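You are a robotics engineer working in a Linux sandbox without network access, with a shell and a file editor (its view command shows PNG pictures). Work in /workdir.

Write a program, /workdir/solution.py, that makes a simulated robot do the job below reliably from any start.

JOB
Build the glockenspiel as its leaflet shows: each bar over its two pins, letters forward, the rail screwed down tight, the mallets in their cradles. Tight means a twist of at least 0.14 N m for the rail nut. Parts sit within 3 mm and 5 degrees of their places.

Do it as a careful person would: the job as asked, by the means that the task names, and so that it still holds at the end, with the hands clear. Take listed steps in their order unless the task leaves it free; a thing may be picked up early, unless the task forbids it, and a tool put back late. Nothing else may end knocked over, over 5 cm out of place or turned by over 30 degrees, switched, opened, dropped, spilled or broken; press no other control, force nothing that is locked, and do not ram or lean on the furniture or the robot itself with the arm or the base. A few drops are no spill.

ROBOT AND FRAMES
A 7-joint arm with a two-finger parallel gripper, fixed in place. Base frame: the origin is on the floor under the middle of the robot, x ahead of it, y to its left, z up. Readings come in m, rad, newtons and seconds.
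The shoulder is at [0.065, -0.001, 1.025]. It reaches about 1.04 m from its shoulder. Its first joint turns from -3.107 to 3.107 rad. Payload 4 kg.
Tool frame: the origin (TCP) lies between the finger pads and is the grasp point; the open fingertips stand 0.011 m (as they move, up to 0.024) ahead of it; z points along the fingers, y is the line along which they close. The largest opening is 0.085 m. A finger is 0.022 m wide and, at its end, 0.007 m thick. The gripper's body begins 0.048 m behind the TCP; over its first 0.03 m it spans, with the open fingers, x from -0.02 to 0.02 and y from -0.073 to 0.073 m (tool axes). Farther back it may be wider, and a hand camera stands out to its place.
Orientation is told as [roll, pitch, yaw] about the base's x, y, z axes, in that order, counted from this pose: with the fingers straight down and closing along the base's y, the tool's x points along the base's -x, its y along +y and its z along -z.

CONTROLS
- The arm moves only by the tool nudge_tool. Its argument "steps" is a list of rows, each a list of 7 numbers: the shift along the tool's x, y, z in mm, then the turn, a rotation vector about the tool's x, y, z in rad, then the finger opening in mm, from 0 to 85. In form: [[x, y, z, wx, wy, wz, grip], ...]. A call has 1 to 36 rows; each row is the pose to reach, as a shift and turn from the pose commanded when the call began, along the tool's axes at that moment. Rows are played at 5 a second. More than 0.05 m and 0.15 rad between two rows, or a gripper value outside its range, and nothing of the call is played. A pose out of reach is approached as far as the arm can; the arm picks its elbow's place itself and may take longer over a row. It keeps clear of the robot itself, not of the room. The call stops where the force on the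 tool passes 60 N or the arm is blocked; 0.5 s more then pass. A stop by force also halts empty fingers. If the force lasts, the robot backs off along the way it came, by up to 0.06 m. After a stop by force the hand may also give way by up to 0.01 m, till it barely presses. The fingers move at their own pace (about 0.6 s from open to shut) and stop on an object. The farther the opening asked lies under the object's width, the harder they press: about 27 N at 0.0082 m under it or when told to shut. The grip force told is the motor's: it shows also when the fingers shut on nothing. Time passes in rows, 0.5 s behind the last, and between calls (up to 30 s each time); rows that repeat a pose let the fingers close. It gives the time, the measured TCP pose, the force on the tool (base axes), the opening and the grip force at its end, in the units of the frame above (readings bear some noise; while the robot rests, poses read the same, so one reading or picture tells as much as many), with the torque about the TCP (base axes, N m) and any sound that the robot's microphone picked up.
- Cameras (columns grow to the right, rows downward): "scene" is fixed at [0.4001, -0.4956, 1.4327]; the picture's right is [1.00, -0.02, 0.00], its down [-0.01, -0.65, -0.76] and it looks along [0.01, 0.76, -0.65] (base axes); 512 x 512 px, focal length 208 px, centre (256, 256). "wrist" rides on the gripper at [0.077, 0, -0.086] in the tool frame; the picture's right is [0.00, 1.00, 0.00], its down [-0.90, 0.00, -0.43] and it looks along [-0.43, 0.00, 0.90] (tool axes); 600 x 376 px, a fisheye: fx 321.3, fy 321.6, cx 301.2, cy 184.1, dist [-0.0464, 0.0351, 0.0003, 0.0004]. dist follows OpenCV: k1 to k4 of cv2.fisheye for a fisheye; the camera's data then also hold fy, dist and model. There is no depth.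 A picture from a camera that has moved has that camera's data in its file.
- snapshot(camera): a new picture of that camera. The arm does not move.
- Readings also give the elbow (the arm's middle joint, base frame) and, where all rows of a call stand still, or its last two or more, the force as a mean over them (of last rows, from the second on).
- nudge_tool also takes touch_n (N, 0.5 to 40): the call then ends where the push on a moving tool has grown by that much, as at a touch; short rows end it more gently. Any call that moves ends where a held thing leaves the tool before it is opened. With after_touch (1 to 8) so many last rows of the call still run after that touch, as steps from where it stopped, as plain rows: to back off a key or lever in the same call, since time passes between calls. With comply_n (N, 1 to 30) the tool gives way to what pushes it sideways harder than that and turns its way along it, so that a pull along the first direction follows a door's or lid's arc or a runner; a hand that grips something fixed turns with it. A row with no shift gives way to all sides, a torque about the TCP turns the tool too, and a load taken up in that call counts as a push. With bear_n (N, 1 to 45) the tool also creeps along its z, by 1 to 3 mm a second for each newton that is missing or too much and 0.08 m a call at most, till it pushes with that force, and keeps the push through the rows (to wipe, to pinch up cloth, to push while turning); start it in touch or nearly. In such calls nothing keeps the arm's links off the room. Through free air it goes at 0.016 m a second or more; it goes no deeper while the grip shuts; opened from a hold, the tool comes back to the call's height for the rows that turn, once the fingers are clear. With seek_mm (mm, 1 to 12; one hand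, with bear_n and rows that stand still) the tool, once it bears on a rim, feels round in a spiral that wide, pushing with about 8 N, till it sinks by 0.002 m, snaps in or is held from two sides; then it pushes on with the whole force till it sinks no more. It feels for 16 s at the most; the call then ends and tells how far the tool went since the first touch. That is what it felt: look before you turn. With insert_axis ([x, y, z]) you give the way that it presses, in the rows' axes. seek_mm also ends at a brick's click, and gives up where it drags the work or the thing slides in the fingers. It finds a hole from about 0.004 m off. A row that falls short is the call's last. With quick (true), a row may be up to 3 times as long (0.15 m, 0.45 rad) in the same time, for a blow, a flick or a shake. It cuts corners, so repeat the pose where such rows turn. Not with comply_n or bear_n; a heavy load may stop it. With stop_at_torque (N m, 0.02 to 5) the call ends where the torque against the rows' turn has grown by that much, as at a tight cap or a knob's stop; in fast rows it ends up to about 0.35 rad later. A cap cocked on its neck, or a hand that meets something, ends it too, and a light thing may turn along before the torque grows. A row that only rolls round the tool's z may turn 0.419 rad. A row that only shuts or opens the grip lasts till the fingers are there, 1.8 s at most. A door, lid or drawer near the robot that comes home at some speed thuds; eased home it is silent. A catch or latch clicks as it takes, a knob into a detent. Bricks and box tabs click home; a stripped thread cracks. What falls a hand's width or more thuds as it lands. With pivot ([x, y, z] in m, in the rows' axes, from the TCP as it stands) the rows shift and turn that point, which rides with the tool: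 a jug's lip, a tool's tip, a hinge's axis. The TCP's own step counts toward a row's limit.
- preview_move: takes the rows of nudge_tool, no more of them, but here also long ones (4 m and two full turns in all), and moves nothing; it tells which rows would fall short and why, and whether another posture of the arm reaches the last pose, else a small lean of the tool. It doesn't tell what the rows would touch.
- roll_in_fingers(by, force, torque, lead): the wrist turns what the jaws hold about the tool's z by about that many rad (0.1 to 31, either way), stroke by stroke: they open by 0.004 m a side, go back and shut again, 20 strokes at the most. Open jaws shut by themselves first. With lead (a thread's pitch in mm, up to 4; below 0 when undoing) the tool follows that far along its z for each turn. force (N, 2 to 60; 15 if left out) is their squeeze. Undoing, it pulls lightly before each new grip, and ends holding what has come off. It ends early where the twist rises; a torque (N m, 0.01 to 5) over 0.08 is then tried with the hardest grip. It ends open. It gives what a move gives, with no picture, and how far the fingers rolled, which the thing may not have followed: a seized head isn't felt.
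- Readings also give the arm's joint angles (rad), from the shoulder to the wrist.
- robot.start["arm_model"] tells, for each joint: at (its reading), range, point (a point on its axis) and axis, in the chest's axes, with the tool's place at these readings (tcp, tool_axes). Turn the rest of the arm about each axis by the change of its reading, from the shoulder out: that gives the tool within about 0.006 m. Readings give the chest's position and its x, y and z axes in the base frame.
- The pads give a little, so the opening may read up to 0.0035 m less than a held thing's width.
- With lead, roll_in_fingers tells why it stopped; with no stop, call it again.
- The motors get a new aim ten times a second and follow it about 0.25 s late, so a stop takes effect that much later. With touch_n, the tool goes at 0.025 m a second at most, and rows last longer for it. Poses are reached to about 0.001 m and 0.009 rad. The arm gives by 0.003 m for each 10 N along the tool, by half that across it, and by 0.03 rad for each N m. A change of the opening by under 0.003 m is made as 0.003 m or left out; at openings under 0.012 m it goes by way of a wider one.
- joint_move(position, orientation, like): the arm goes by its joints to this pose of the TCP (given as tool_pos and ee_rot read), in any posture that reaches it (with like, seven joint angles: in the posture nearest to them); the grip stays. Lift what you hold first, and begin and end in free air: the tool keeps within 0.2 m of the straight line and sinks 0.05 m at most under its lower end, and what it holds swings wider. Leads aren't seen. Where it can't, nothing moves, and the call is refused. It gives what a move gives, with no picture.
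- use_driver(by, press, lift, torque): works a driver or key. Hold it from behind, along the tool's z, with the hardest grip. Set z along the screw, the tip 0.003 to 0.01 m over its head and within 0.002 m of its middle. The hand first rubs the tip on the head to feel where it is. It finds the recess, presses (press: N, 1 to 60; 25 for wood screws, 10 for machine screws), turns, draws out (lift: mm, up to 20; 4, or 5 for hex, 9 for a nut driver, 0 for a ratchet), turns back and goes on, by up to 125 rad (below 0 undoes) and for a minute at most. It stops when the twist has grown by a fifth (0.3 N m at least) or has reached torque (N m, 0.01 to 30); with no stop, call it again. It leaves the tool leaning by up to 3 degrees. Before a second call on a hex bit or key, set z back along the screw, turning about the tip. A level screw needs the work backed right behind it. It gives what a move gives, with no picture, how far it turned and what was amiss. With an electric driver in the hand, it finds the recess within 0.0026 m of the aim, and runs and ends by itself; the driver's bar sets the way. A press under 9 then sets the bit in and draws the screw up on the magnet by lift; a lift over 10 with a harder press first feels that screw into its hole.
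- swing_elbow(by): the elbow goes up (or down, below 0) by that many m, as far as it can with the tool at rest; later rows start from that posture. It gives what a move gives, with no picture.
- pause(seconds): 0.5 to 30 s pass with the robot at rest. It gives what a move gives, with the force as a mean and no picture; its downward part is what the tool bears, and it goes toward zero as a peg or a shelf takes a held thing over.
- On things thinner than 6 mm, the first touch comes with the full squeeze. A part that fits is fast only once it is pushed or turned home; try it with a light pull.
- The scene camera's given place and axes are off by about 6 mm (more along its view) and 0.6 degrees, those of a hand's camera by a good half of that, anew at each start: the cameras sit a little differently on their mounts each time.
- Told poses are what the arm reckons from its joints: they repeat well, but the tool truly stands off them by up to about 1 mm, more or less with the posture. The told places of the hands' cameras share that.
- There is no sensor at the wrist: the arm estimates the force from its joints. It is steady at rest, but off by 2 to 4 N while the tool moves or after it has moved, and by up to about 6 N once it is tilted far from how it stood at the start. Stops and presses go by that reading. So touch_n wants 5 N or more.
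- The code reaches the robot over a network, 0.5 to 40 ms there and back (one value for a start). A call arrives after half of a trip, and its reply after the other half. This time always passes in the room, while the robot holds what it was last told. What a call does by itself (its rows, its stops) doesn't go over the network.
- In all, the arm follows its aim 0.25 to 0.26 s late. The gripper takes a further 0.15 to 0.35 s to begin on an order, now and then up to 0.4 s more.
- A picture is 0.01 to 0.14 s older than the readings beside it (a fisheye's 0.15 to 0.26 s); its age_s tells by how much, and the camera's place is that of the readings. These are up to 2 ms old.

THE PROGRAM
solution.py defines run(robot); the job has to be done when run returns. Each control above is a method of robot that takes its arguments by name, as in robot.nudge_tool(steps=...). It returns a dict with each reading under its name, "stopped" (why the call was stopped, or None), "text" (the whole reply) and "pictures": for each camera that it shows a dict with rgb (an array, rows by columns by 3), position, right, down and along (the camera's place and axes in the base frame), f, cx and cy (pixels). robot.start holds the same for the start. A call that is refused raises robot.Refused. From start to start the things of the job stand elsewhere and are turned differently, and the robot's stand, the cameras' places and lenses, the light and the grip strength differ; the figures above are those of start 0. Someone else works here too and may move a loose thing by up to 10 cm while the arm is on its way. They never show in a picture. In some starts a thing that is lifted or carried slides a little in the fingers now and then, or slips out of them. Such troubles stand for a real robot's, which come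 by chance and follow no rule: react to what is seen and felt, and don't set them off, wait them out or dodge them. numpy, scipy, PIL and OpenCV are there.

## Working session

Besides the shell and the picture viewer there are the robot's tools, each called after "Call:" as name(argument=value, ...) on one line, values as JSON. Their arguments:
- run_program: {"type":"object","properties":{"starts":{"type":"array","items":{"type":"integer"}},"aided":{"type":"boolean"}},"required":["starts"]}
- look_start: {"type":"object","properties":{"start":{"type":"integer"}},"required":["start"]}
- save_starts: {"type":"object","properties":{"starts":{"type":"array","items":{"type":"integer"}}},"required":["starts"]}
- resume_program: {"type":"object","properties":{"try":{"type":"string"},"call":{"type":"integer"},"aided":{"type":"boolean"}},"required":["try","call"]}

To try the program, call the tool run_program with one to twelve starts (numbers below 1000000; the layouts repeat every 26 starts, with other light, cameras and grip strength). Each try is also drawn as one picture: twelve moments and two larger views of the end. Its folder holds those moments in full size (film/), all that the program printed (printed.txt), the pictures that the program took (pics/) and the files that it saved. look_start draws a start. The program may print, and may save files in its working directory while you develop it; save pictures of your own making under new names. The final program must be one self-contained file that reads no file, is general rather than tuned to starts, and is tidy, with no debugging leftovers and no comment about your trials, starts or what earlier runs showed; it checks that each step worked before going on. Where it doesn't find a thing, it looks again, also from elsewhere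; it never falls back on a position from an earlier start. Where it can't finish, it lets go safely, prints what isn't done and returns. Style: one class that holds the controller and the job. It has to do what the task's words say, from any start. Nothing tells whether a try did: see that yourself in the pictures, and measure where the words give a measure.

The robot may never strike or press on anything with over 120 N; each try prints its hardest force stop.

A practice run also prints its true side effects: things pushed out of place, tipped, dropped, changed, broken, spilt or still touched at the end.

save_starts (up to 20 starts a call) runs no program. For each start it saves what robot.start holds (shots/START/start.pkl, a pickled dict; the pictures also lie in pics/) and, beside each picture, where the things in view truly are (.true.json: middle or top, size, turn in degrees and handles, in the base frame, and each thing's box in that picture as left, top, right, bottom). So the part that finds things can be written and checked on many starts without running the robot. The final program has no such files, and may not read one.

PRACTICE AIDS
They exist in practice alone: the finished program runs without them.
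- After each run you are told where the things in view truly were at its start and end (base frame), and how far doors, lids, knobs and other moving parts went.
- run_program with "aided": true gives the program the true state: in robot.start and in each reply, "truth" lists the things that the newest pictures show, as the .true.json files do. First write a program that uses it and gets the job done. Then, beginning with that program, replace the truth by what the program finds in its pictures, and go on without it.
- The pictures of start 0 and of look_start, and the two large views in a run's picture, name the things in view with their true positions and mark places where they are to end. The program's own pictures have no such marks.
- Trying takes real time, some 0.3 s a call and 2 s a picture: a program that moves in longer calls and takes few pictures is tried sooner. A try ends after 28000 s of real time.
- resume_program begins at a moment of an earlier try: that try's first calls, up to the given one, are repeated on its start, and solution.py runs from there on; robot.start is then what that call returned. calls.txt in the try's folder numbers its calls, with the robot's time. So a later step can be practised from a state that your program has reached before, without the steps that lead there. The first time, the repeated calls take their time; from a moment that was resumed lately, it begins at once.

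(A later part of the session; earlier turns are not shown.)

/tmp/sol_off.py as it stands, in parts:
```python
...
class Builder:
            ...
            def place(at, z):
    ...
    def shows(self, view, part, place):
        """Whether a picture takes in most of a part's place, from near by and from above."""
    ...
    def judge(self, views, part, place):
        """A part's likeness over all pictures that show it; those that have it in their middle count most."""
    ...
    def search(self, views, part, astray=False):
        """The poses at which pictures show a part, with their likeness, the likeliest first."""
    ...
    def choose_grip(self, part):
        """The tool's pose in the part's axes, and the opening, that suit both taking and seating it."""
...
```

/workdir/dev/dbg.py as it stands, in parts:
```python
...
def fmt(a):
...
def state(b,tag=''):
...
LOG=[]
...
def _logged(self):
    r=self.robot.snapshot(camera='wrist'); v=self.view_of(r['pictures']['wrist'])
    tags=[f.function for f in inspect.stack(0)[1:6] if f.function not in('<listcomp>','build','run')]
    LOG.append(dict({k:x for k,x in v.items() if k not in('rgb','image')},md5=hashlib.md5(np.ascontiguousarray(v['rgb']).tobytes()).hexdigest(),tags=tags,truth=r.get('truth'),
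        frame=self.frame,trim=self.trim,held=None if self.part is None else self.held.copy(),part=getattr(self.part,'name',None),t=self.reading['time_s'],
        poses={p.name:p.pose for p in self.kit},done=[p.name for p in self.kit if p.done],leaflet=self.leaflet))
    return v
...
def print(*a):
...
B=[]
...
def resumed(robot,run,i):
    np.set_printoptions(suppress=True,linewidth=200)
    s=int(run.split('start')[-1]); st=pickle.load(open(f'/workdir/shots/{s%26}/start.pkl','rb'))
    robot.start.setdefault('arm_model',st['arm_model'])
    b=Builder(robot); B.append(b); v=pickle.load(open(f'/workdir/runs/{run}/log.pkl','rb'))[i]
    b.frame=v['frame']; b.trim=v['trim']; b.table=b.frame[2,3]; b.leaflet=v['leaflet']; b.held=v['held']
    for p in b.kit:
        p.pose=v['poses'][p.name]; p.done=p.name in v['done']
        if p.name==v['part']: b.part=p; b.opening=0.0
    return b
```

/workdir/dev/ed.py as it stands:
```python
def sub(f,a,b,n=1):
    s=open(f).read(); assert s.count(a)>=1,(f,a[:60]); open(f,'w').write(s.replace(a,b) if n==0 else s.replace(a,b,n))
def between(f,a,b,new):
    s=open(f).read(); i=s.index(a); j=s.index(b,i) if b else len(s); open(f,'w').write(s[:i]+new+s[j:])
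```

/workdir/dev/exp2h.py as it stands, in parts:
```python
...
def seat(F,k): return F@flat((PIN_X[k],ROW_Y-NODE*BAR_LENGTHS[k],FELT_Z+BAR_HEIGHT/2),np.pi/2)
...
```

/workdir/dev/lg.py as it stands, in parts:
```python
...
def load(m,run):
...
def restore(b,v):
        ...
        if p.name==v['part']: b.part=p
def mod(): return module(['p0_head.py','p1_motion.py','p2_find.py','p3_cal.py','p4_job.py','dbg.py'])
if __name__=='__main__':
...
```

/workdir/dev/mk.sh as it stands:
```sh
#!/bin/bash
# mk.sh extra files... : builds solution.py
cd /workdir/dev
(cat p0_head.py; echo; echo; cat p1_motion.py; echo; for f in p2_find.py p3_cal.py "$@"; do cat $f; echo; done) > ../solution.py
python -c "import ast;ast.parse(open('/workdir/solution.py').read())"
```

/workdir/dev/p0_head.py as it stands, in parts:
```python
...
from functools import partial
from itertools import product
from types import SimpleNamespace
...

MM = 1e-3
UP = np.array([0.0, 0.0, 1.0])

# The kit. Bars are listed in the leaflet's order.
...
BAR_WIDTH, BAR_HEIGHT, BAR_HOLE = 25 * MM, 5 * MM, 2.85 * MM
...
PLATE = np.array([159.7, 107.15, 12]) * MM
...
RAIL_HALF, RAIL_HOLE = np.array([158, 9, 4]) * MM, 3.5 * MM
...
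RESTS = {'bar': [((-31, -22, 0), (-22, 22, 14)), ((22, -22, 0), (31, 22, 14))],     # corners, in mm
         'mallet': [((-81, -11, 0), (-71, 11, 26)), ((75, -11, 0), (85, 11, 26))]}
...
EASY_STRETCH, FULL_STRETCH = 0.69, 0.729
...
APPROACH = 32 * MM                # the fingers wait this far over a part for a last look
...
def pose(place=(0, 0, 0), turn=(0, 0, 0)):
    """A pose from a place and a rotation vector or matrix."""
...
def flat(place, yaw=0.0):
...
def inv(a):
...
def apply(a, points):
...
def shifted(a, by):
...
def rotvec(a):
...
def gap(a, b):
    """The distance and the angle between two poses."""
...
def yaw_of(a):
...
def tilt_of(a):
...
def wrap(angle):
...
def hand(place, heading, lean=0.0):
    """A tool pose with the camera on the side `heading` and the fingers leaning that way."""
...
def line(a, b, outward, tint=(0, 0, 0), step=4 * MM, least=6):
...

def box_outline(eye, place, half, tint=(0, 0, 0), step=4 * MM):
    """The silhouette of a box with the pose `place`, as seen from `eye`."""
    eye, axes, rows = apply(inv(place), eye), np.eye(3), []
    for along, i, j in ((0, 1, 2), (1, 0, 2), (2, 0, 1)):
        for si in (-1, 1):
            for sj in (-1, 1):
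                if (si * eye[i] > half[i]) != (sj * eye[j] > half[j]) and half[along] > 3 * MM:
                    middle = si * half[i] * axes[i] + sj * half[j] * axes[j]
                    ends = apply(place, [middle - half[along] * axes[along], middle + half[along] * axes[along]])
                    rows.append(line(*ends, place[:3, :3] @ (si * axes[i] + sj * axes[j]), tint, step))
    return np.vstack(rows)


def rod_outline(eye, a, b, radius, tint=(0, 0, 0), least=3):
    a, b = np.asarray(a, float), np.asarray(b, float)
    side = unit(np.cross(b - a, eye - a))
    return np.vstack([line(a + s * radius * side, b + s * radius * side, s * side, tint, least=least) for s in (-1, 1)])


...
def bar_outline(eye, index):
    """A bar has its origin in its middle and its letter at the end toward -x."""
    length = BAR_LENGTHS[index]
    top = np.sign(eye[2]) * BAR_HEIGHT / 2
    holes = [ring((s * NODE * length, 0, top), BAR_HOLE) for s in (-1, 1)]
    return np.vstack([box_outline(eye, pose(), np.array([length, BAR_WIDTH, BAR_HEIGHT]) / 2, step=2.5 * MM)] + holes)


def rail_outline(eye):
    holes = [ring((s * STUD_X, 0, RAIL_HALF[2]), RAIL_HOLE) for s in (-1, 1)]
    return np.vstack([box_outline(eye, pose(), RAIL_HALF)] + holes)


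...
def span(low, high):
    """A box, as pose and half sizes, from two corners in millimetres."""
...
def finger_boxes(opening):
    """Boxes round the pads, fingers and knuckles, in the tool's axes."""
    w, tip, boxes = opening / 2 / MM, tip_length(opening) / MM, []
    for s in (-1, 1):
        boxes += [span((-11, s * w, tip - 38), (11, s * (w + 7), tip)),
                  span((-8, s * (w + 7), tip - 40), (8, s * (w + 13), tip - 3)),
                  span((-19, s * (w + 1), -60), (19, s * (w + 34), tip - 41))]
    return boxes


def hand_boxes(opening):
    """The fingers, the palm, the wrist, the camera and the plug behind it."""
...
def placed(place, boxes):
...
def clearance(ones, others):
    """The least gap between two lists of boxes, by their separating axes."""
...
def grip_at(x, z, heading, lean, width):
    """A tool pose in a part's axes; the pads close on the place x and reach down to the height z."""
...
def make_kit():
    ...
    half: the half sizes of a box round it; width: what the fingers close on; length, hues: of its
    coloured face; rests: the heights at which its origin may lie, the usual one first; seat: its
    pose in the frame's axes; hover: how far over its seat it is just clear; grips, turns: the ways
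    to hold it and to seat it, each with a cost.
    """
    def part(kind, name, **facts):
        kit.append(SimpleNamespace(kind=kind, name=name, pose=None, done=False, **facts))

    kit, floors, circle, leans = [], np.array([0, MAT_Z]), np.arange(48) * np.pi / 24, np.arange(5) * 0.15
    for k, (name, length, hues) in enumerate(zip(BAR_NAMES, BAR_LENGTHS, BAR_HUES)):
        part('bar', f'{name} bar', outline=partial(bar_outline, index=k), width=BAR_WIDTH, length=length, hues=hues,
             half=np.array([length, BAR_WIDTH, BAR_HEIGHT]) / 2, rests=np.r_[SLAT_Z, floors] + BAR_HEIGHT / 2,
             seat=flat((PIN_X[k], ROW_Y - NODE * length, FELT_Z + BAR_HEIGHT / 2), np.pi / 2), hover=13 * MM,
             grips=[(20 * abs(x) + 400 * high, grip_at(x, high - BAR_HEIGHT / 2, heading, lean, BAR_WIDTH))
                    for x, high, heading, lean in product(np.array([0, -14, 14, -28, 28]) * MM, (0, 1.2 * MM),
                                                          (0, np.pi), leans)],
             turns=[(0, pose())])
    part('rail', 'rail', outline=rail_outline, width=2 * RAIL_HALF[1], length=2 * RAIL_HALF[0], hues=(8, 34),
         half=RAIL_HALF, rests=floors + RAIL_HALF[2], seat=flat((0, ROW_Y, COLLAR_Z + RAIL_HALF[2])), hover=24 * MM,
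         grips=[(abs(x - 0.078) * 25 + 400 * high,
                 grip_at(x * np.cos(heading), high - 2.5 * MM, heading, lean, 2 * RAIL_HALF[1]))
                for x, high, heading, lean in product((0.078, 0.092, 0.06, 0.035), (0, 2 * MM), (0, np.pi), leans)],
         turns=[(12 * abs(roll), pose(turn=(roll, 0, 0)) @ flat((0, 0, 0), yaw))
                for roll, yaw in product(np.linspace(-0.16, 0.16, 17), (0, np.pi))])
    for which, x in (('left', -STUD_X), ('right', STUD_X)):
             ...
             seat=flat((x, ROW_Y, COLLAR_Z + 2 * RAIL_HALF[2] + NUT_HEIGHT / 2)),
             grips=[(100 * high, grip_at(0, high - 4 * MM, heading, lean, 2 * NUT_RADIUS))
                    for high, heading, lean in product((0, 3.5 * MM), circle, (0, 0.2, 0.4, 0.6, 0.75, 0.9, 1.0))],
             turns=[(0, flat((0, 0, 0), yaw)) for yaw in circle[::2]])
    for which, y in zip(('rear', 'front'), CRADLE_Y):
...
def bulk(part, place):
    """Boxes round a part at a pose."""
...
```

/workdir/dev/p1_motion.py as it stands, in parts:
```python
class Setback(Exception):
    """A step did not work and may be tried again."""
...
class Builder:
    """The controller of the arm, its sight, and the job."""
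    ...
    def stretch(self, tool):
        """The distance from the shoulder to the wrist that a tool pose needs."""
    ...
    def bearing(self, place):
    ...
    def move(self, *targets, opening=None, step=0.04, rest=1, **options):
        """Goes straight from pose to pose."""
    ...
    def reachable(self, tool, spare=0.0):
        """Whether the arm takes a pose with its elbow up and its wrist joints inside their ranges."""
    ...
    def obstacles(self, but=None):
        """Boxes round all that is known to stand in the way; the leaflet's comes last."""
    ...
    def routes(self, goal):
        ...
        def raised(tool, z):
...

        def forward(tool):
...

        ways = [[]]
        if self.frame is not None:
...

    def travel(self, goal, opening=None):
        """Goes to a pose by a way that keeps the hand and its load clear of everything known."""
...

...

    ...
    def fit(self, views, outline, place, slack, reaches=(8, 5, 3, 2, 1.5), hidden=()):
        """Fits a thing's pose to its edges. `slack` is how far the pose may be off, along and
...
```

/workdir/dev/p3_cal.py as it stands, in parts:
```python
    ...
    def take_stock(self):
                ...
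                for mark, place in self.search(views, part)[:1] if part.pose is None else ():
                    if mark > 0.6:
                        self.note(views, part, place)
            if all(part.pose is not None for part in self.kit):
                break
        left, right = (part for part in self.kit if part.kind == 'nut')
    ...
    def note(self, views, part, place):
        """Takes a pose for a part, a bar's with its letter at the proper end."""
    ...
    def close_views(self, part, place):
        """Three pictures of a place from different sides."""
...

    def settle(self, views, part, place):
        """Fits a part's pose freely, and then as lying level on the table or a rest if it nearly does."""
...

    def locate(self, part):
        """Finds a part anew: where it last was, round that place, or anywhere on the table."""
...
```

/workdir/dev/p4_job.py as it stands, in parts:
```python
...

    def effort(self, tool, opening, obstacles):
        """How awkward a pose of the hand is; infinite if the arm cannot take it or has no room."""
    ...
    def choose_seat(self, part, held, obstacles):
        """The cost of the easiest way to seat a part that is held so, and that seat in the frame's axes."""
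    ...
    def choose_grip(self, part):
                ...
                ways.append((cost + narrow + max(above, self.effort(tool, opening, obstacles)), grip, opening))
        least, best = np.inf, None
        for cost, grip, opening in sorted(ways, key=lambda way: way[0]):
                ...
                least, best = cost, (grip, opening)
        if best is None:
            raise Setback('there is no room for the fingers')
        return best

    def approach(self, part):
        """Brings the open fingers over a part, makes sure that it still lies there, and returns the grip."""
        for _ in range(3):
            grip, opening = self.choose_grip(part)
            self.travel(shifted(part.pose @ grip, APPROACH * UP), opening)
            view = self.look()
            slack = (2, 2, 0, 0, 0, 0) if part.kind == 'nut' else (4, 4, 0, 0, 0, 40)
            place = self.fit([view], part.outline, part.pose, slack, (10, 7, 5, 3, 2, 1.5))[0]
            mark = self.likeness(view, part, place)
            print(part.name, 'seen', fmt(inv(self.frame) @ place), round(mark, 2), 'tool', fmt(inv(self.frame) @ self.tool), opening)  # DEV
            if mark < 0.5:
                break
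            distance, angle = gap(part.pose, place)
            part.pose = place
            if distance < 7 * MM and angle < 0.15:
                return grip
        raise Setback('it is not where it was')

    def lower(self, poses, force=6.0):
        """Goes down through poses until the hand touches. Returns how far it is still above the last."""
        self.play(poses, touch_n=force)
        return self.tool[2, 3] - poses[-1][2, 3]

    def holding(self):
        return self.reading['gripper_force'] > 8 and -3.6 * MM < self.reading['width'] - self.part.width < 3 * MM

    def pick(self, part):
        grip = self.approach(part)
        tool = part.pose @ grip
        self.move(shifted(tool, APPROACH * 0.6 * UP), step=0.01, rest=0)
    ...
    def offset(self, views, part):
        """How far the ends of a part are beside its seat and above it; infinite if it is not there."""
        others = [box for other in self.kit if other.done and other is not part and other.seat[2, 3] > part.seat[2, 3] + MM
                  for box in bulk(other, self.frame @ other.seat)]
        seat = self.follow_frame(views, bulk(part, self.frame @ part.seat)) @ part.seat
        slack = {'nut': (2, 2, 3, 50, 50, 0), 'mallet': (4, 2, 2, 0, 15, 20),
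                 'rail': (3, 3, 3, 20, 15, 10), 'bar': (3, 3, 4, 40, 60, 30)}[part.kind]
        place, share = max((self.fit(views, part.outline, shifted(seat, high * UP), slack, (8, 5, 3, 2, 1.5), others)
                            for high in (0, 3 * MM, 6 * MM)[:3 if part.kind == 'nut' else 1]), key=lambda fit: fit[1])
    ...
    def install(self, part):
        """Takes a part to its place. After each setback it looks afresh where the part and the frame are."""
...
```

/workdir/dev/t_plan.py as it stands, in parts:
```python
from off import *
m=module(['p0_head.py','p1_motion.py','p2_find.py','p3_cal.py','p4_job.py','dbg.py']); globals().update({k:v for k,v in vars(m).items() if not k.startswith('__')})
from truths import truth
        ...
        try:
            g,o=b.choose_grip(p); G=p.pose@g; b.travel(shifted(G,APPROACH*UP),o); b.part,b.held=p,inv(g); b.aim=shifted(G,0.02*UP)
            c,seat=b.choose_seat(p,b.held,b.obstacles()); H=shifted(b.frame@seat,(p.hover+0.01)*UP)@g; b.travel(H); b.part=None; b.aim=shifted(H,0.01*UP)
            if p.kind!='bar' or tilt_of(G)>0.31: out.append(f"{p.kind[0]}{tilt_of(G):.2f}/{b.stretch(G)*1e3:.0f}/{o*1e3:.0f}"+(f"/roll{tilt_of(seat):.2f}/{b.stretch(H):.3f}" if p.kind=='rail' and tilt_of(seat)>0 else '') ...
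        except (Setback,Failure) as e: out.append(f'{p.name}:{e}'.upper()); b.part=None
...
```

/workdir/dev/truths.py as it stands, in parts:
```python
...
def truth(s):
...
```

```bash
cd /workdir/dev; grep -E "yellow" -A1 ../runs/026_start0/dev.txt | head -8 | cut -c1-170; grep -E "seen|gripped|exam" ../runs/026_start4/dev.txt | sed -n 5,30p | cut -c1-110; python lg.py 026_start3 0.9 2 18 20 && mv ../v/a.png ../v/b.png;  python lg.py 026_start0 0.9 2 25 28; python -c "
import cv2,numpy as np
cv2.imwrite('/workdir/v/a.png',np.vstack([cv2.imread('/workdir/v/b.png'),cv2.imread('/workdir/v/a.png')]))"
```

```text
107|25 yellow bar seen [ 223.72 -113.34   19.74] [ 0.19  0.16 94.5 ] 0.66 tool [ 224.24 -114.31   74.54] [-180.      0.29   94.47] 0.038000000000000006
111|25    gripped 0.0 21.9 [-0.32 -0.3  -2.3 ] [ 0.02 -0.01  0.04] 0.1
111|25 The yellow bar: the fingers did not close on it.
124|28 yellow bar examined [ 250.82 -111.56   17.5 ] [-0.   0.  94.9] [0.   0.86 0.86]
124|28 The yellow bar: there is no room for the fingers.
141|32 yellow bar examined [ 251.45 -111.51   17.5 ] [ 0.    0.   94.89] [0.84]
141|32 The yellow bar: there is no room for the fingers.
156|36 yellow bar examined [ 250.92 -111.23   17.5 ] [ 0.   -0.   94.87] [0.89]
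154|45 yellow bar seen [ 221.01 -132.31   20.33] [-0.1   0.31 83.35] 0.65 tool [ 220.71 -131.89   74.05] [179.
158|45    gripped 0.0 28.2 [-1.2   0.12 -1.72] [ 0.07  0.19 -0.17] 0.4
171|48 yellow bar examined [ 217.06 -130.78   17.5 ] [ 0.   -0.   83.45] [0.76]
174|49 yellow bar seen [ 217.12 -131.1    17.5 ] [ 0.   -0.   83.45] 1.0 tool [ 217.17 -130.97   71.35] [180. 
178|49    gripped 0.0248 37.5 [-0.16  0.59  0.05] [ 0.   -0.   -0.01] -0.2
194|53 green bar seen [-397.84  -53.48   17.05] [-0.65  0.23 84.19] 1.0 tool [-398.27  -53.39   70.25] [179.31
198|53    gripped 0.0252 37.8 [0.07 0.32 0.01] [ 0.04  0.11 -0.04] -0.0
216|57 teal bar seen [ 272.73 -137.57   19.51] [ 1.25  0.05 83.34] 0.65 tool [ 272.79 -137.66   72.85] [-178.9
220|57    gripped 0.0248 37.9 [0.02 0.1  0.65] [0.16 0.16 0.03] -0.9
235|60 teal bar examined [ 251.14 -124.74   19.75] [11.55 -0.49 84.06] [0.03 0.87 0.87]
238|61 teal bar seen [ 250.87 -124.65   19.81] [11.55 -0.47 83.95] 0.84 tool [ 253.73 -139.18   73.15] [-168.4
242|61    gripped 0.0 26.9 [-0.4  -0.02 -2.67] [ 0.15  0.16 -0.02] -0.2
258|65 teal bar examined [ 254.52 -124.92   18.68] [10.51 -0.28 90.51] [0.88]
261|66 teal bar seen [ 254.49 -125.26   18.69] [10.51 -0.29 90.52] 0.85 tool [ 258.58 -138.72   72.15] [-169.6
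265|66    gripped 0.0 28.3 [-0.79  0.29 -3.3 ] [ 0.31  0.07 -0.25] 0.3
282|70 teal bar examined [ 260.99 -123.21   19.12] [10.72 -0.43 89.8 ] [0.87]
285|71 teal bar seen [ 260.83 -123.41   19.14] [10.72 -0.42 89.73] 0.83 tool [ 265.18 -138.05   71.15] [-169.2
290|71    gripped 0.0 30.3 [-0.69 -0.24 -3.43] [-0.05  0.13  0.15] -0.7
307|75 teal bar examined [ 253.04 -121.34   17.5 ] [ 0.  -0.  88.5] [0.84]
309|76 teal bar seen [ 253.43 -121.83   17.5 ] [ 0.   -0.   88.41] 0.92 tool [ 253.08 -122.07   71.05] [179.89
314|76    gripped 0.0248 38.0 [-0.14  0.08  0.15] [-0.23  0.17 -0.05] 0.1
329|80 blue bar seen [-242.84  -69.39   17.98] [ 0.02  0.09 84.19] 0.7 tool [-242.34  -69.43   71.85] [179.77 
334|80    gripped 0.0248 37.9 [ 0.09  0.22 -0.27] [0.02 0.2  0.07] 0.1
350|84 purple bar seen [ 324.41 -143.19   19.24] [ 0.88 -0.53 83.39] 0.61 tool [ 324.79 -144.72   71.95] [-179
354|84    gripped 0.0248 37.8 [-0.19 -0.21 -0.01] [-0.09 -0.01  0.2 ] -0.3
373|89 pink bar seen [-345.74  -58.99   17.23] [-0.19  0.05 84.21] 0.7 tool [-346.18  -59.33   71.65] [-180.  
```

View /workdir/v/a.png

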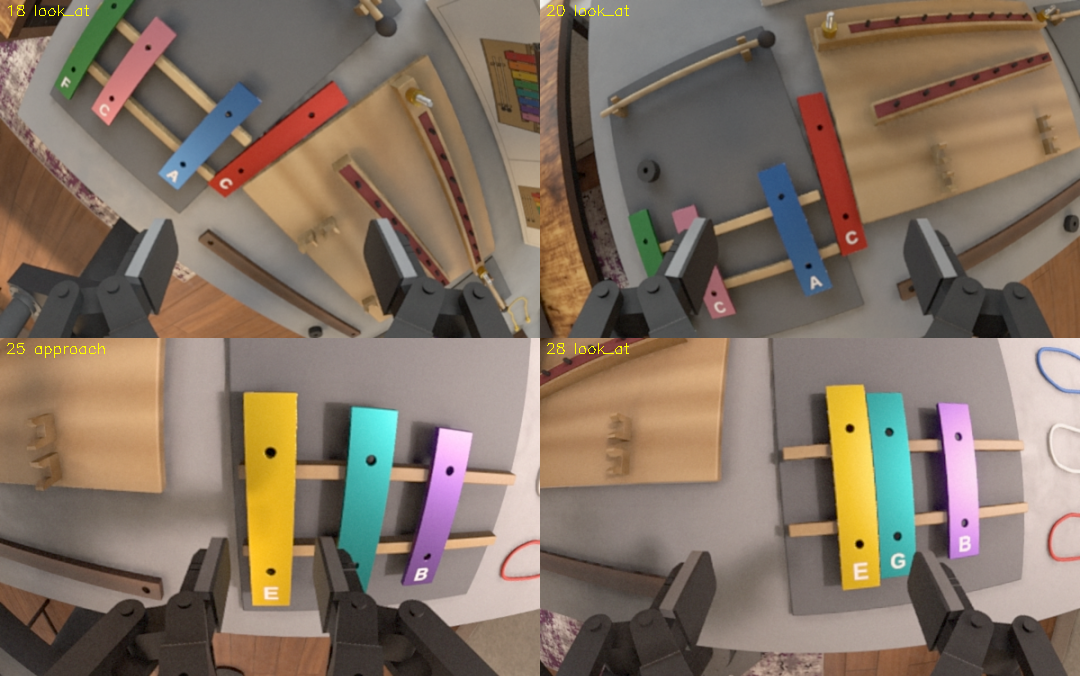

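```bash
cd /workdir/dev; python - <<'E'
from ed import *
f='p0_head.py'
between(f,"def box_outline(","def rod_outline(",'''def box_outline(eye, place, half, tint=(0, 0, 0), step=4 * MM, creases=False):
    """The silhouette of a box with the pose `place`, as seen from `eye`, and the creases within it."""
    eye, axes, rows = apply(inv(place), eye), np.eye(3), []
    for (along, i, j), si, sj in product(((0, 1, 2), (1, 0, 2), (2, 0, 1)), (-1, 1), (-1, 1)):
        facing = np.array([si * eye[i] - half[i], sj * eye[j] - half[j]]) / np.linalg.norm(eye)
        if (facing.prod() < 0 or creases and facing.min() > 0.2) and half[along] > 3 * MM:
            middle = si * half[i] * axes[i] + sj * half[j] * axes[j]
            ends = apply(place, [middle - half[along] * axes[along], middle + half[along] * axes[along]])
            rows.append(line(*ends, place[:3, :3] @ (si * axes[i] + sj * axes[j]), tint, step))
    return np.vstack(rows)


''')
sub(f,"    return np.vstack([box_outline(eye, pose(), np.array([length, BAR_WIDTH, BAR_HEIGHT]) / 2, step=2.5 * MM)] + holes)","    half = np.array([length, BAR_WIDTH, BAR_HEIGHT]) / 2\n    return np.vstack([box_outline(eye, pose(), half, step=2.5 * MM, creases=CR[0])] + holes)")
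sub(f,"box_outline(eye, pose(), RAIL_HALF)]","box_outline(eye, pose(), RAIL_HALF, creases=CR[0])]")
sub(f,"MM = 1e-3\n","MM = 1e-3\nCR=[True]\n")
E
cat > t_set.py <<'E'
from lg import *
m=mod(); globals().update({k:v for k,v in vars(m).items() if not k.startswith('__') and k!='load'}); np.set_printoptions(suppress=True,precision=1,linewidth=200)
rng=np.random.default_rng(0)
def triples(L,tag):
    i=0
    while i<len(L)-2:
        if all(tag in L[i+k]['tags'][:3] for k in range(3)): yield i; i+=3
        else: i+=1
def tp(V,p):
    for v in V:
        for t in v['truth'] or []:
            if t['name']=='tone bar' and abs(t['size'][1]-p.length)<0.001: return flat(np.array(t['centre'])+UP*0.0005,np.radians(t['yaw'])+np.pi/2)
if __name__=='__main__':
  for run,name,idx in (('026_start4','teal bar',(58,63,68,73)),('026_start4','yellow bar',(46,)),('026_start0','yellow bar',(26,30)),('026_start3','red bar',(18,22))):
    b,L=load(m,run); p=[p for p in b.kit if p.name==name][0]
    for i in idx:
        V=L[i:i+3]; restore(b,V[0]); T=tp(V,p); out=''
        for cr in (False,True):
            m.CR[0]=cr; R=[]
            for k in range(8):
                g=T@pose(rng.normal(size=3)*(2,2,3)*MM,rng.normal(size=3)*(0.05,0.02,0.02))
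                P,s=b.fit(V,p.outline,g,(6,5,8,120,100,60),(14,10,7,5,3,2,1.5)); R.append((s*100,(P[2,3]-T[2,3])*1e3,np.degrees(rotvec(inv(T)@P)[0])))
            R=np.array(sorted(R)); out+=f" | {R[-1]} {R[4]} {R[0]} lvl {b.fit(V,p.outline,T,(3,3,0,0,0,30),(5,3,2,1.5))[1]:.2f}"
        print(name[:3],i,round((T[2,3]-b.table)*1e3,1),out)
E
python t_set.py
```

```text
tea 58 17.7  | [83.6  2.1 11.5] [83.3  2.1 11.5] [82.6  2.1 11.4] lvl 0.94 | [94.5 -0.1 -0.2] [94.1 -0.1 -0.1] [94.1 -0.1 -0.1] lvl 0.93
tea 63 17.7  | [76.3  1.  10.6] [76.1  1.  10.4] [75.8  1.  10.4] lvl 0.86 | [89.7 -0.2  0.3] [89.3 -0.2  0.3] [89.1 -0.2  0.2] lvl 0.89
tea 68 17.7  | [73.2  1.5 11.1] [72.1  1.5 10.9] [71.6  1.4 10.6] lvl 0.89 | [90.7 -0.1  0.8] [90.5 -0.1  0.8] [90.3 -0.1  0.8] lvl 0.91
tea 73 17.7  | [90.6  0.4  1.6] [90.4  0.3  1.6] [ 68.1   2.8 -12.4] lvl 0.90 | [91.8  0.5  0.4] [91.8  0.5  0.4] [91.6  0.5  0.4] lvl 0.91
yel 46 17.7  | [72.7  0.2  1.1] [72.2  0.2  1.2] [72.   0.2  1.2] lvl 0.74 | [79.5  0.2 -0.3] [79.3  0.2 -0.3] [79.1  0.2 -0.3] lvl 0.79
yel 26 17.3  | [88.   1.   2.2] [85.1  1.1  2.9] [82.   1.3  3.6] lvl 0.80 | [92.4  1.  -1.1] [92.2  1.  -1.1] [92.2  1.  -1.1] lvl 0.83
yel 30 17.3  | [78.2  0.7  8.5] [75.6  0.2  1.9] [75.3  0.2  1.9] lvl 0.77 | [81.3 -0.1  0.5] [81.3 -0.1  0.5] [80.9 -0.1  0.5] lvl 0.81
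red 18 5.2  | [83.5  1.6 21.9] [80.5  1.6 21.6] [64.2  2.9  8.1] lvl 0.73 | [71.2  1.5 -1.2] [64.3  2.1 -3.1] [61.6  2.3 -2.5] lvl 0.74
red 22 5.2  | [75.8  2.8 22. ] [75.2  2.8 22. ] [74.8  2.8 22. ] lvl 0.59 | [86.1  0.6  9.7] [85.7  0.6  9.7] [85.   0.6  9.7] lvl 0.50
```

```bash
cd /workdir/dev; python - <<'E'
from ed import *
sub('p4_job.py',"""        others = [box for other in self.kit if other.done and other is not part and other.seat[2, 3] > part.seat[2, 3] + MM
                  for box in bulk(other, self.frame @ other.seat)]""","""        others = [box for other in self.kit if other.done and other is not part and other.seat[2, 3] >= part.seat[2, 3]
                  for box in bulk(other, self.frame @ other.seat)]""")
sub('p4_job.py',"'bar': (3, 3, 4, 40, 60, 30)}","'bar': (3, 3, 4, 15, 60, 30)}")
sub('p4_job.py',"slack, (8, 5, 3, 2, 1.5), others)","slack, (6, 4, 3, 2, 1.5), others)")
E
cat > t_rev.py <<'E'
from t_set import *
m.print=lambda *a:0
for run in ('026_start25','026_start24','026_start7','026_start4'):
    b,L=load(m,run)
    for i in list(triples(L,'complete'))[:2]:
        V=L[i:i+3]; restore(b,V[0])
        for p in b.kit[:8]: p.done=True
        for cr in (True,):
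            m.CR[0]=cr; print(run,i,cr,*[np.array(b.offset(V,p))*1e3 for p in b.kit[:8]])
    R=[]
    for i,v in enumerate(L):
        if v['tags'][0]=='install':
            restore(b,v); p=[p for p in b.kit if not p.done][0]; R.append(np.array(b.offset([v],p))*1e3)
    print('   single',*R)
E
python t_rev.py
```

```text
026_start25 68 True [0.9 0.1] [0.5 0.3] [0.4 0.3] [0.8 0.5] [0.4 0.6] [0.5 0.6] [0.9 0.7] [0.4 0.8]
026_start25 75 True [0.4 0.7] [0.4 0.6] [0.8 0.7] [1.1 1. ] [0.9 0.9] [0.7 0.9] [1.1 0.9] [0.5 0.4]
   single [0.3 0.3] [0.5 1.5] [0.4 0.8] [0.8 0.9] [0.4 0.8] [0.4 1.3] [0.7 1.6] [0.9 0.4]
026_start24 59 True [0.8 0.9] [0.6 0.1] [1.1 0.5] [0.4 0.6] [0.7 0.8] [0.5 0.6] [0.5 0.7] [0.7 0.8]
026_start24 66 True [0.4 1. ] [0.3 0.7] [1.1 0.9] [0.3 1.4] [0.8 1.3] [0.7 0.8] [0.8 0.1] [0.7 0.1]
   single [0.7 0.5] [0.7 1.6] [0.9 1.1] [0.3 0.8] [0.7 1. ] [0.6 1.7] [0.5 1.5] [0.9 2.8]
026_start7 49 True [ 0.3 -0.1] [ 0.6 -0.1] [1.4 0.2] [1.2 0.4] [0.9 0.3] [1.2 0.4] [1.3 0.5] [0.5 0.6]
026_start7 56 True [ 1.  -0.9] [ 0.9 -1.2] [ 0.9 -0.9] [ 1.1 -0.5] [ 0.1 -0.4] [0.5 0.2] [1.  0.4] [1.  0.6]
   single [ 0.8 -0.3] [0.7 0.1] [0.3 0.5] [1.  0.7] [ 1.  -0.3] [0.6 1.6] [0.6 1.7] [1.  2.3]
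026_start4 92 True [ 0.7 -0.5] [0.5 0.6] [0.6 1.1] [0.3 0.9] [1.  0.8] [1.2 0.8] [0.8 0.8] [0.5 0.8]
026_start4 105 True [0.8 0.4] [1.  1.3] [0.8 1.1] [0.4 1. ] [0.7 1.1] [0.8 1.1] [0.6 1. ] [0.3 0.5]
   single [ 0.8 -0.5] [0.9 0.2] [0.6 0.2] [0.5 0.3] [0.7 0.4] [0.6 1.5] [0.5 1.1] [0.7 0.1]
```

```bash
cd /workdir/dev; cat > t_x.py <<'E'
from t_set import *
for run in ('026_start0','026_start25'):
    b,L=load(m,run); restore(b,L[18]); n=b.kit[10]
    print(run,'leaf',fmt(inv(b.frame)@b.leaflet),'nut in leaf',apply(inv(b.leaflet),n.pose[:3,3])*1e3,'shoulder in leaf',apply(inv(b.leaflet),b.shoulder)*1e3,'mallet',[apply(inv(b.leaflet),p.pose[:3,3])*1e3 for p in b.kit[11:]])
    for p in b.kit[:10]: p.done=True
    try:
        g,o=b.choose_grip(n); G=n.pose@g; print(fmt(inv(b.leaflet)@G),o,tilt_of(G),b.stretch(G),[clearance(placed(shifted(G,z*UP),hand_boxes(o)),b.obstacles()[-1:]) for z in (0,0.032,0.06)])
    except Exception as e: print(e)
E
python t_x.py; python lg.py 026_start0 0.9 2 9 10 && mv ../v/a.png ../v/b.png;  python lg.py 026_start25 0.9 2 9 10; python -c "
import cv2,numpy as np
cv2.imwrite('/workdir/v/a.png',np.vstack([cv2.imread('/workdir/v/b.png'),cv2.imread('/workdir/v/a.png')]))"
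```

```text
026_start0 leaf [ 34.7 126.9   0. ] [-0.   0.   0.1] nut in leaf [291.  141.7   8. ] shoulder in leaf [-176.4 -703.   299.7] mallet [array([252.2, -55. ,  20. ]), array([-332.9,  -50.5,   19.5])]
there is no room for the fingersTraceback (most recent call last):
  File "/workdir/dev/t_x.py", line 4, in <module>
    print(run,'leaf',fmt(inv(b.frame)@b.leaflet),'nut in leaf',apply(inv(b.leaflet),n.pose[:3,3])*1e3,'shoulder in leaf',apply(inv(b.leaflet),b.shoulder)*1e3,'mallet',[apply(inv(b.leaflet),p.pose[:3,3])*1e3 for p in b.kit[11:]])
                                                                                                                                                                                             ~~~~~~^^^^^^
TypeError: 'NoneType' object is not subscriptable
```

View /workdir/v/a.png

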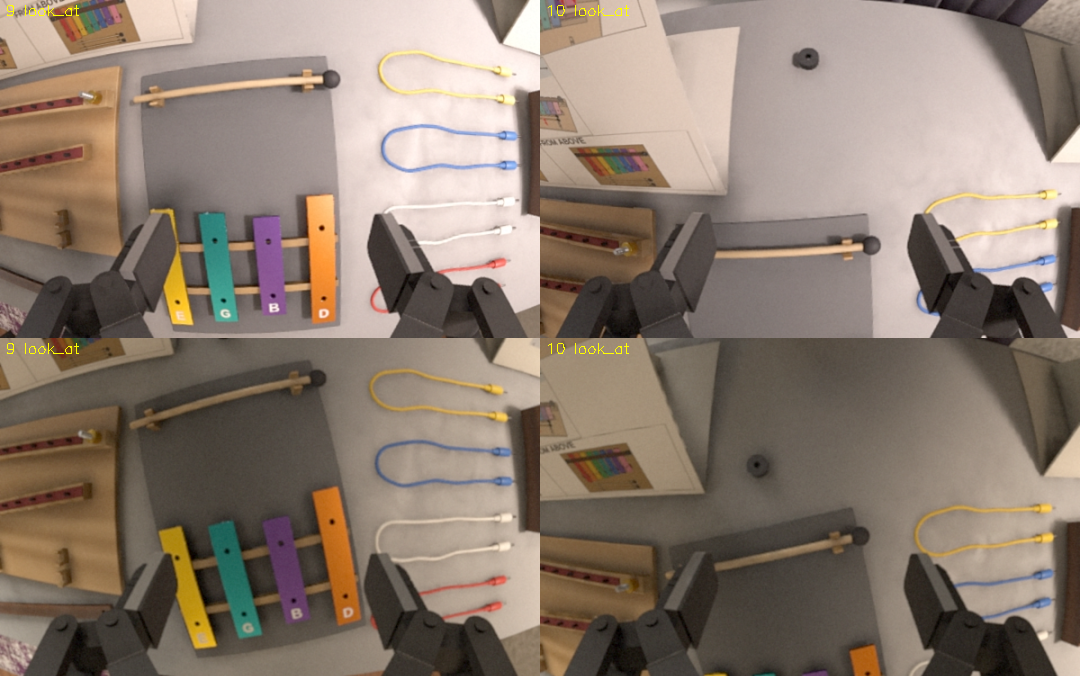

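```bash
cd /workdir/dev; cat > t_x.py <<'E'
from t_set import *
from truths import truth
for run in ('026_start0','026_start25'):
    b,L=load(m,run); i=[k for k,v in enumerate(L) if v['tags'][0]=='approach'][0]; restore(b,L[i]); n=b.kit[10]
    T=[t for v in L[:i] for t in v['truth'] if 'leaflet' in t['name']][:1]
    print(run,i,'leaf',fmt(inv(b.frame)@b.leaflet),[(apply(inv(b.leaflet),t['centre'])*1e3,t['size']) for t in T],'nut in leaf',apply(inv(b.leaflet),n.pose[:3,3])*1e3)
    n.pose[2,3]=b.table+0.006; R=[]
    for h in np.arange(-0.6,1.2,0.05):
        for lean in np.arange(0.3,1.3,0.05):
            G=flat(n.pose[:3,3])@grip_at(0,-4*MM,h,lean,0.022); bx=placed(G,hand_boxes(0.03))
            c=[clearance([x],b.obstacles(n)[-1:]) for x in bx]; o=clearance(bx,b.obstacles(n)[:-1])
            if o>0 and b.reachable(G,0.002): R.append((min(c)*1e3,h-b.bearing(n.pose[:3,3]),lean,b.stretch(G)*1e3,o*1e3,int(np.argmin(c))))
    for r in sorted(R)[::-1][:4]: print(np.round(r,2).tolist())
E
python t_x.py; python - <<'E'
import sys; sys.path.insert(0,'/workdir/dev')
from truths import truth
import numpy as np
for s in (19,):
    print([(t['name'],t['centre'],t['yaw']) for t in truth(s) if t['name'] in('rail nut','glockenspiel leaflet','glockenspiel frame')])
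E
```

```text
026_start0 17 leaf [ 34.7 126.9   0. ] [-0.   0.   0.1] [(array([ -0.5,  95. , 132.8]), [0.42, 0.193, 0.265])] nut in leaf [291.  141.7   8. ]
[-1.43, 0.38, 0.95, 730.71, 5.29, 6.0]
[-1.82, 0.38, 1.0, 724.2, 5.27, 6.0]
[-5.47, 0.33, 0.95, 724.64, 5.29, 6.0]
[-8.55, 0.28, 0.9, 727.39, 5.31, 6.0]
026_start25 37 leaf [ 11.3 160.8   0. ] [-0.   0.   1.4] [(array([ -1.5,  95.7, 132.7]), [0.42, 0.193, 0.265])] nut in leaf [266.   25.5   6.1]
[28.2, 0.81, 1.1, 724.58, 1.94, 1.0]
[27.89, 0.81, 1.05, 725.67, 3.5, 1.0]
[27.68, 0.76, 1.05, 713.34, 5.24, 1.0]
[27.59, 0.81, 1.0, 727.53, 5.27, 1.0]
[('glockenspiel frame', [0.559, 0.28, 0.756], -45.0), ('rail nut', [0.396, 0.148, 0.731], -91.0), ('rail nut', [0.873, 0.211, 0.731], -42.0), ('glockenspiel leaflet', [0.744, 0.421, 0.858], -43.0)]
```

```bash
cd /workdir/dev; python - <<'E'
from ed import *
f='p0_head.py'
sub(f,"CR=[True]\n",""); sub(f,"creases=CR[0]","creases=True",0)
sub(f,"""             grips=[(20 * abs(x) + 400 * high, grip_at(x, high - BAR_HEIGHT / 2, heading, lean, BAR_WIDTH))
                    for x, high, heading, lean in product(np.array([0, -14, 14, -28, 28]) * MM, (0, 1.2 * MM),
                                                          (0, np.pi), leans)],""","""             grips=[(20 * abs(x) + 400 * high, grip_at(x, high - BAR_HEIGHT / 2, heading, lean, BAR_WIDTH))
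                    for x, high, heading, lean in product(np.linspace(-1, 1, 9) * (length / 2 - 8 * MM), (0, MM),
                                                          (0, np.pi), leans)],""")
sub(f,"in product((0, 3.5 * MM), circle, (0, 0.2, 0.4, 0.6, 0.75, 0.9, 1.0))]","in product((0, 3.5 * MM), circle, np.linspace(0, 1.1, 9) ** 0.7)]")
sub(f,"pose=None, done=False, **facts","pose=None, done=False, drags=0, **facts")
f='p1_motion.py'
between(f,"        ways = [[]]","    def travel(",'''        def aside(tool):
            side = np.sign(apply(inv(self.frame), tool[:3, 3])[0])
            return shifted(tool, self.frame[:3, :3] @ (0.04 * side, -0.12, 0.035))

        ways = [[]]
        if self.frame is not None:
            middle = apply(self.frame, (0, -0.1, 0.1))
            ways += [[forward(self.aim)], [forward(goal)], [forward(self.aim), forward(goal)],
                     [forward(self.aim), hand(middle, self.bearing(middle), 0.2), forward(goal)]]
        for heights in ((0.06, 0.08, 0.1, 0.12), (0.15, 0.19, 0.24)):
            for way, z in product(ways, heights):
                if self.part is not None or z > 0.09:
                    yield [raised(corner, z) for corner in (self.aim, *way, goal)] + [goal]
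        for out, back, way, z in product((0, 1), (0, 1), (ways[0], ways[-1][1:2]), (0.09, 0.15)):
            first, last = aside(self.aim) if out else self.aim, aside(goal) if back else goal
            yield [first] + [raised(corner, z) for corner in (first, *way, last)] + [last, goal]

''')
f='p3_cal.py'
sub(f,"""                    if mark > 0.6:
                        self.note(views, part, place)
""","""                    if mark > 0.6:
                        showing = [view for view in views if self.shows(view, part, place)]
                        self.note(views, part, self.level(showing, part, place, 5 * MM))
""")
between(f,"    def settle(","    def locate(",'''    def level(self, views, part, place, within):
        """A part's pose as lying level on the table, a rest or the plate, if it nearly does."""
        height, rests = place[2, 3] - self.table, part.rests
        if (np.abs(apply(inv(self.frame), place[:3, 3])[:2]) < PLATE[:2]).all():
            rests = np.array([PLATE[2] + part.half[2]])
        rest = rests[np.argmin(np.abs(rests - height))]
        if abs(rest - height) > within or tilt_of(place) > 0.15 or abs(place[2, 0]) * part.half[0] > within:
            return place
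        place = flat((*place[:2, 3], self.table + rest), yaw_of(place))
        return self.fit(views, part.outline, place, (3, 3, 0, 0, 0, 30 * (part.kind != 'nut')), (5, 3, 2, 1.5))[0]

    def settle(self, views, part, place):
        """The likeness and the pose of a part, fitted freely to close pictures."""
        slack = {'nut': (3, 3, 6, 120, 120, 0), 'mallet': (6, 5, 8, 0, 80, 60)}.get(part.kind, (6, 5, 8, 120, 100, 60))
        place = self.fit(views, part.outline, place, slack, (14, 10, 7, 5, 3, 2, 1.5))[0]
        place = self.level(views, part, place, (2.5 if part.kind == 'nut' else 1.3) * MM)
        return self.judge(views, part, place), place

    def examine(self, part, guess):
        """Looks closely whether a part lies at a pose or near it, and notes just how."""
        for _ in range(2):
            part.pose = guess
            views = self.close_views(part, guess)
            found = [self.settle(views, part, guess)] if views else [(0, guess)]
            if found[0][0] < 0.75:
                found += [self.settle(views, part, place) for _, place in self.search(views, part, astray=True)[:2]]
            mark, place = max(found, key=lambda entry: entry[0])
            print(part.name, 'examined', fmt(inv(self.frame) @ place), np.round([f[0] for f in found], 2))  # DEV
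            part.pose = None
            if mark < 0.5:
                return False
            self.note(views, part, place)
            if gap(guess, place)[0] < 30 * MM:
                break
            guess = part.pose
        return True

''')
f='p4_job.py'
sub(f,"""        if best is None:
            raise Setback('there is no room for the fingers')
        return best
""","""        if best is None:
            self.drag(part)
            raise Setback('there was no room for the fingers')
        return best

    def drag(self, part):
        \"\"\"Draws a part that cannot be gripped to a freer spot, with the shut fingers on its top.\"\"\"
        obstacles, start = self.obstacles(part), part.pose
        level, top = flat(start[:3, 3] + MM * UP, yaw_of(start)), flat(start[:3, 3] + part.half[2] * UP)
        tool = min((top @ grip_at(0, 0, self.bearing(top[:3, 3]) + turn, lean, 0.0)
                    for turn, lean in product(np.linspace(-1.2, 1.2, 9), np.linspace(0, 1, 6))),
                   key=lambda tool: self.effort(shifted(tool, 2 * MM * UP), 0.0, obstacles))
        least = min(clearance([(level, part.half)], obstacles), 0) - MM

        def helps(by):
            return (all(clearance([(shifted(level, share * by), part.half)], obstacles) > least
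                        and self.effort(shifted(tool, share * by + 2 * MM * UP), 0.0, obstacles) < np.inf
                        for share in np.linspace(0, 1, 6))
                    and any(self.effort(shifted(level, 0.75 * by) @ grip, part.width + 8 * MM, obstacles) < np.inf
                            for _, grip in part.grips))

        shifts = (level[:3, :3] @ (np.cos(angle), np.sin(angle), 0) * distance
                  for distance in (0.02, 0.035, 0.055, 0.08) for angle in np.array([2, 6, 0, 4, 1, 3, 5, 7]) * np.pi / 4)
        useful = list(islice(filter(helps, shifts), part.drags + 1))
        if useful:
            print('   drag', np.round(useful[-1] @ self.frame[:3, :3] * 1e3), fmt(inv(self.frame) @ tool))  # DEV
            part.drags += 1
            self.travel(shifted(tool, APPROACH * UP), 0.0)
            self.lower(self.rows(self.aim, shifted(tool, -5 * MM * UP), 0.003))
            self.move(shifted(self.aim, useful[-1]), step=0.004, bear_n=7)
            state(self, '   dragged')  # DEV
            part.pose = shifted(start, useful[-1])
""")
sub('p0_head.py',"from itertools import product","from itertools import islice, product")
sub('dbg.py',"leaflet=self.leaflet))","leaflet=self.leaflet,fixtures=list(self.fixtures)))")
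sub('dbg.py',"b=Builder(robot); B.append(b); v=pickle.load(open(f'/workdir/runs/{run}/log.pkl','rb'))[i]","b=Builder(robot); B.append(b); LL=pickle.load(open(f'/workdir/runs/{run}/log.pkl','rb')); v=LL[i]")
sub('dbg.py',"    return b\n","""    v0=[v for v in LL if v['tags'][0]=='approach'][0]
    for p in b.kit:
        P=v0['poses'][p.name]
        if P is not None and p.kind in RESTS: b.fixtures+=placed(flat((*P[:2,3],b.table),yaw_of(P)),[span(*c) for c in RESTS[p.kind]])
    return b
""")
E
cat > exp10.py <<'E'
def run(robot):
    tr,i,name=open('/workdir/dev/case.txt').read().strip().split(','); b=resumed(robot,tr,int(i))
    try:
        for n in name.split('+'):
            p=[p for p in b.kit if p.name==n][0]
            if p.pose is None: p.pose=pickle.load(open(f'/workdir/runs/{tr}/log.pkl','rb'))[int(i)+1]['poses'][n]
            b.install(p)
    except Failure as e: print('Stopped',e)
    finally: pickle.dump(LOG,open('log.pkl','wb'))
E
python t_plan.py 0 19 25 20 23 11 2>&1 | cut -c1-220; ./mk.sh p4_job.py dbg.py exp10.py; echo "026_start0,30,yellow bar" > case.txt; awk '$0~/^ *(5[0-9]|6[0-9]|7[0-9]) /' ../runs/026_start0/calls.txt | cut -c1-60 | tail -14;  grep -E " (7[0-9]|8[0-9])\.[0-9]" ../runs/026_start3/calls.txt | cut -c1-60
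```

```text
0 r0.00/442/31 n0.00/599/35/L135/s2.2 RIGHT NUT:THERE WAS NO ROOM FOR THE FINGERS m0.00/664/20 m0.60/674/20 11
19 r0.00/419/31 n0.00/369/35/L233/s2.2 n0.66/685/27/L1/s2.2 m0.00/640/20 m0.45/673/20 12
25 r0.00/488/31 n0.00/666/35/L46/s2.2 RIGHT NUT:THERE WAS NO ROOM FOR THE FINGERS m0.00/695/20 m0.75/679/20 12
20 r0.00/456/31 n0.41/694/35/L5/s2.2 n0.00/569/35/L247/s2.2 m0.15/655/20 m0.60/689/20 14
23 r0.00/456/31 n0.00/680/35/L102/s2.2 n0.87/724/35/L14/s1.8 m0.15/658/20 m0.75/682/20 12
11 r0.00/483/31 n0.00/421/35/L256/s2.2 n0.54/687/35/L8/s1.8 m0.00/674/20 m0.60/698/20 10
66 107.9 s nudge_tool
67 109.9 s nudge_tool
68 111.2 s nudge_tool
69 112.5 s nudge_tool
70 114.2 s nudge_tool
71 116.6 s nudge_tool
72 116.6 s snapshot
73 120.6 s nudge_tool
74 120.6 s snapshot
75 123.6 s nudge_tool
76 123.6 s snapshot
77 126.6 s nudge_tool
78 129.0 s nudge_tool
79 129.0 s snapshot
41 71.1 s nudge_tool
42 72.8 s nudge_tool
43 74.4 s nudge_tool
44 75.3 s nudge_tool
45 77.7 s nudge_tool
46 77.7 s snapshot
47 81.7 s nudge_tool
48 81.7 s snapshot
49 84.3 s nudge_tool
50 84.3 s snapshot
51 87.0 s nudge_tool
52 89.2 s nudge_tool
53 89.2 s snapshot
```

```bash
cd /workdir/dev; python - <<'E'
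from ed import *
f='p4_job.py'
sub(f,"""        if best is None:
            self.drag(part)
            raise Setback('there was no room for the fingers')
        return best
""","""        return best
""")
sub(f,"least, best = np.inf, None","least, best = np.inf, (None, None)")
sub(f,"""            grip, opening = self.choose_grip(part)
""","""            grip, opening = self.choose_grip(part)
            if grip is None:
                self.drag(part)
                raise Setback('there was no room for the fingers')
""")
sub('t_plan.py',"g,o=b.choose_grip(p);","g,o=b.choose_grip(p)\n            if g is None: raise Setback('no room')\n            pass;")
E
cat > t_x.py <<'E'
from t_set import *
for run in ('026_start0','026_start25'):
    b,L=load(m,run); i=[k for k,v in enumerate(L) if v['tags'][0]=='approach'][0]; restore(b,L[i]); n=b.kit[10]
    for p in b.kit[:10]: p.done=True
    n.pose=flat((*n.pose[:2,3],b.table+0.006)); O=b.obstacles(n); R=[]
    for c,g in n.grips:
        G=n.pose@g
        if b.reachable(G):
            bx=placed(G,hand_boxes(0.03)); bu=placed(shifted(G,APPROACH*UP),hand_boxes(0.03))
            R.append((clearance(bx,O[-1:])*1e3,clearance(bu,O[-1:])*1e3,clearance(bx,O[:-1])*1e3,tilt_of(G),b.stretch(G)*1e3,c,g))
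    for r in sorted(R,key=lambda r:-r[0])[:5]: print(np.round(r[:6],2).tolist(),b.choose_seat(n,inv(r[6]),O)[0])
    print(b.choose_grip(n)[1],[np.round(apply(inv(b.leaflet),p.pose[:3,3])*1e3) for p in b.kit[11:]])
E
python t_x.py
```

```text
[-1.24, -1.24, 5.28, 0.97, 728.11, 0.0] 1.077489966294796
[-1.24, -1.24, 8.78, 0.97, 727.63, 0.35] 1.077489966294796
[-17.92, -17.92, 5.32, 0.87, 721.71, 0.0] 0.9776379267482425
[-17.92, -17.92, 8.82, 0.87, 721.35, 0.35] 0.9776379267482425
[-27.19, -24.19, 8.82, 0.87, 719.03, 0.35] 0.9697468827750271
0.035 [array([252., -55.,  20.]), array([-333.,  -50.,   20.])]
[26.8, 26.8, 8.82, 0.87, 713.68, 0.35] 0.9746433600333928
[26.1, 26.8, 5.32, 0.87, 714.03, 0.0] 0.9746433600333928
[23.72, 26.41, 8.85, 0.77, 726.27, 0.35] 0.8544923982740296
[22.12, 26.41, 5.35, 0.77, 726.5, 0.0] 0.8544923982740296
[17.32, 26.94, 8.85, 0.77, 704.49, 0.35] 0.8564429464308192
0.035 [array([267., -66.,  20.]), array([-314.,  -94.,   19.])]
```

```bash
cd /workdir/dev; python - <<'E'
from ed import *
f='p4_job.py'
between(f,"    def effort(","    def drag(",'''    def strain(self, tool):
        """How awkward a pose is for the arm; infinite if it cannot take it."""
        if not self.reachable(tool):
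            return np.inf
        return (tilt_of(tool) + 0.1 * abs(wrap(yaw_of(tool) - self.bearing(tool[:3, 3])))
                + 15 * max(0, self.stretch(tool) - EASY_STRETCH))

    def effort(self, tool, opening, obstacles):
        """The strain of a pose, and more where the hand has little room; infinite if it has none."""
        strain = self.strain(tool)
        if strain == np.inf:
            return strain
        boxes = placed(tool, hand_boxes(opening))
        room, to_leaflet = clearance(boxes, obstacles[:-1]), clearance(boxes, obstacles[-1:])
        if room < 0.4 * MM or to_leaflet < -9 * MM:
            return np.inf
        return strain + 100 * max(0, 4 * MM - room) + 20 * max(0, 15 * MM - to_leaflet) + 200 * max(0, 3 * MM - to_leaflet)

    def choose_seat(self, part, held, obstacles):
        """The cost of the easiest way to seat a part that is held so, and that seat in the frame's axes."""
        least, best = np.inf, part.seat
        for bound, extra, seat in sorted(((extra + self.strain(self.frame @ part.seat @ turn @ inv(held)), extra, part.seat @ turn)
                                          for extra, turn in part.turns), key=lambda way: way[0]):
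            if bound >= least:
                break
            cost = extra + self.effort(shifted(self.frame @ seat @ inv(held), part.hover * UP), part.width + 7 * MM, obstacles)
            if cost < least:
                least, best = cost, seat
        return least, best

    def choose_grip(self, part):
        """The tool's pose in the part's axes, and the opening, that suit both taking and seating it."""
        obstacles, least, best = self.obstacles(part), np.inf, (None, None)
        for bound, extra, grip in sorted(((extra + self.strain(part.pose @ grip), extra, grip) for extra, grip in part.grips),
                                         key=lambda way: way[0]):
            if bound >= least:
                break
            tools = [shifted(part.pose @ grip, high * UP) for high in (0, APPROACH)]
            cost, opening = min((extra + narrow + max(self.effort(tool, part.width + spare, obstacles) for tool in tools),
                                 part.width + spare) for narrow, spare in ((0, 13 * MM), (0.15, 8 * MM), (0.4, 5 * MM)))
            if cost < least:
                cost += self.choose_seat(part, inv(grip), obstacles)[0]
            if cost < least:
                least, best = cost, (grip, opening)
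        return best

''')
f='p0_head.py'
sub(f,"np.arange(48) * np.pi / 24","np.arange(96) * np.pi / 48"); sub(f,"circle[::2]","circle[::4]")
E
python t_plan.py 0 19 25 20 16 24 2>&1 | cut -c1-220; ./mk.sh p4_job.py dbg.py exp10.py
```

```text
0 r0.00/442/31 n0.00/599/35/L135/s2.2 RIGHT NUT:NO ROOM m0.00/664/20 m0.60/674/20 2
19 r0.00/419/31 n0.00/369/35/L231/s2.2 n0.66/685/27/L1/s2.2 m0.00/640/20 m0.45/673/20 5
25 r0.00/488/31 n0.00/666/35/L46/s2.2 RIGHT NUT:NO ROOM m0.00/695/20 m0.75/679/20 3
20 r0.00/456/31 n0.41/694/35/L5/s2.2 n0.00/569/35/L245/s2.2 m0.15/655/20 m0.60/689/20 4
16 b0.45/706/38 r0.00/541/31/roll0.08/0.726 n0.25/629/35/L81/s1.6 n0.41/487/35/L232/s1.5 m0.30/695/20 m0.78/692/20 9
24 r0.00/523/31/roll0.16/0.725 n0.25/464/35/L222/s1.5 n0.25/473/35/L274/s1.5 m0.30/659/20 m0.75/697/20 12
```

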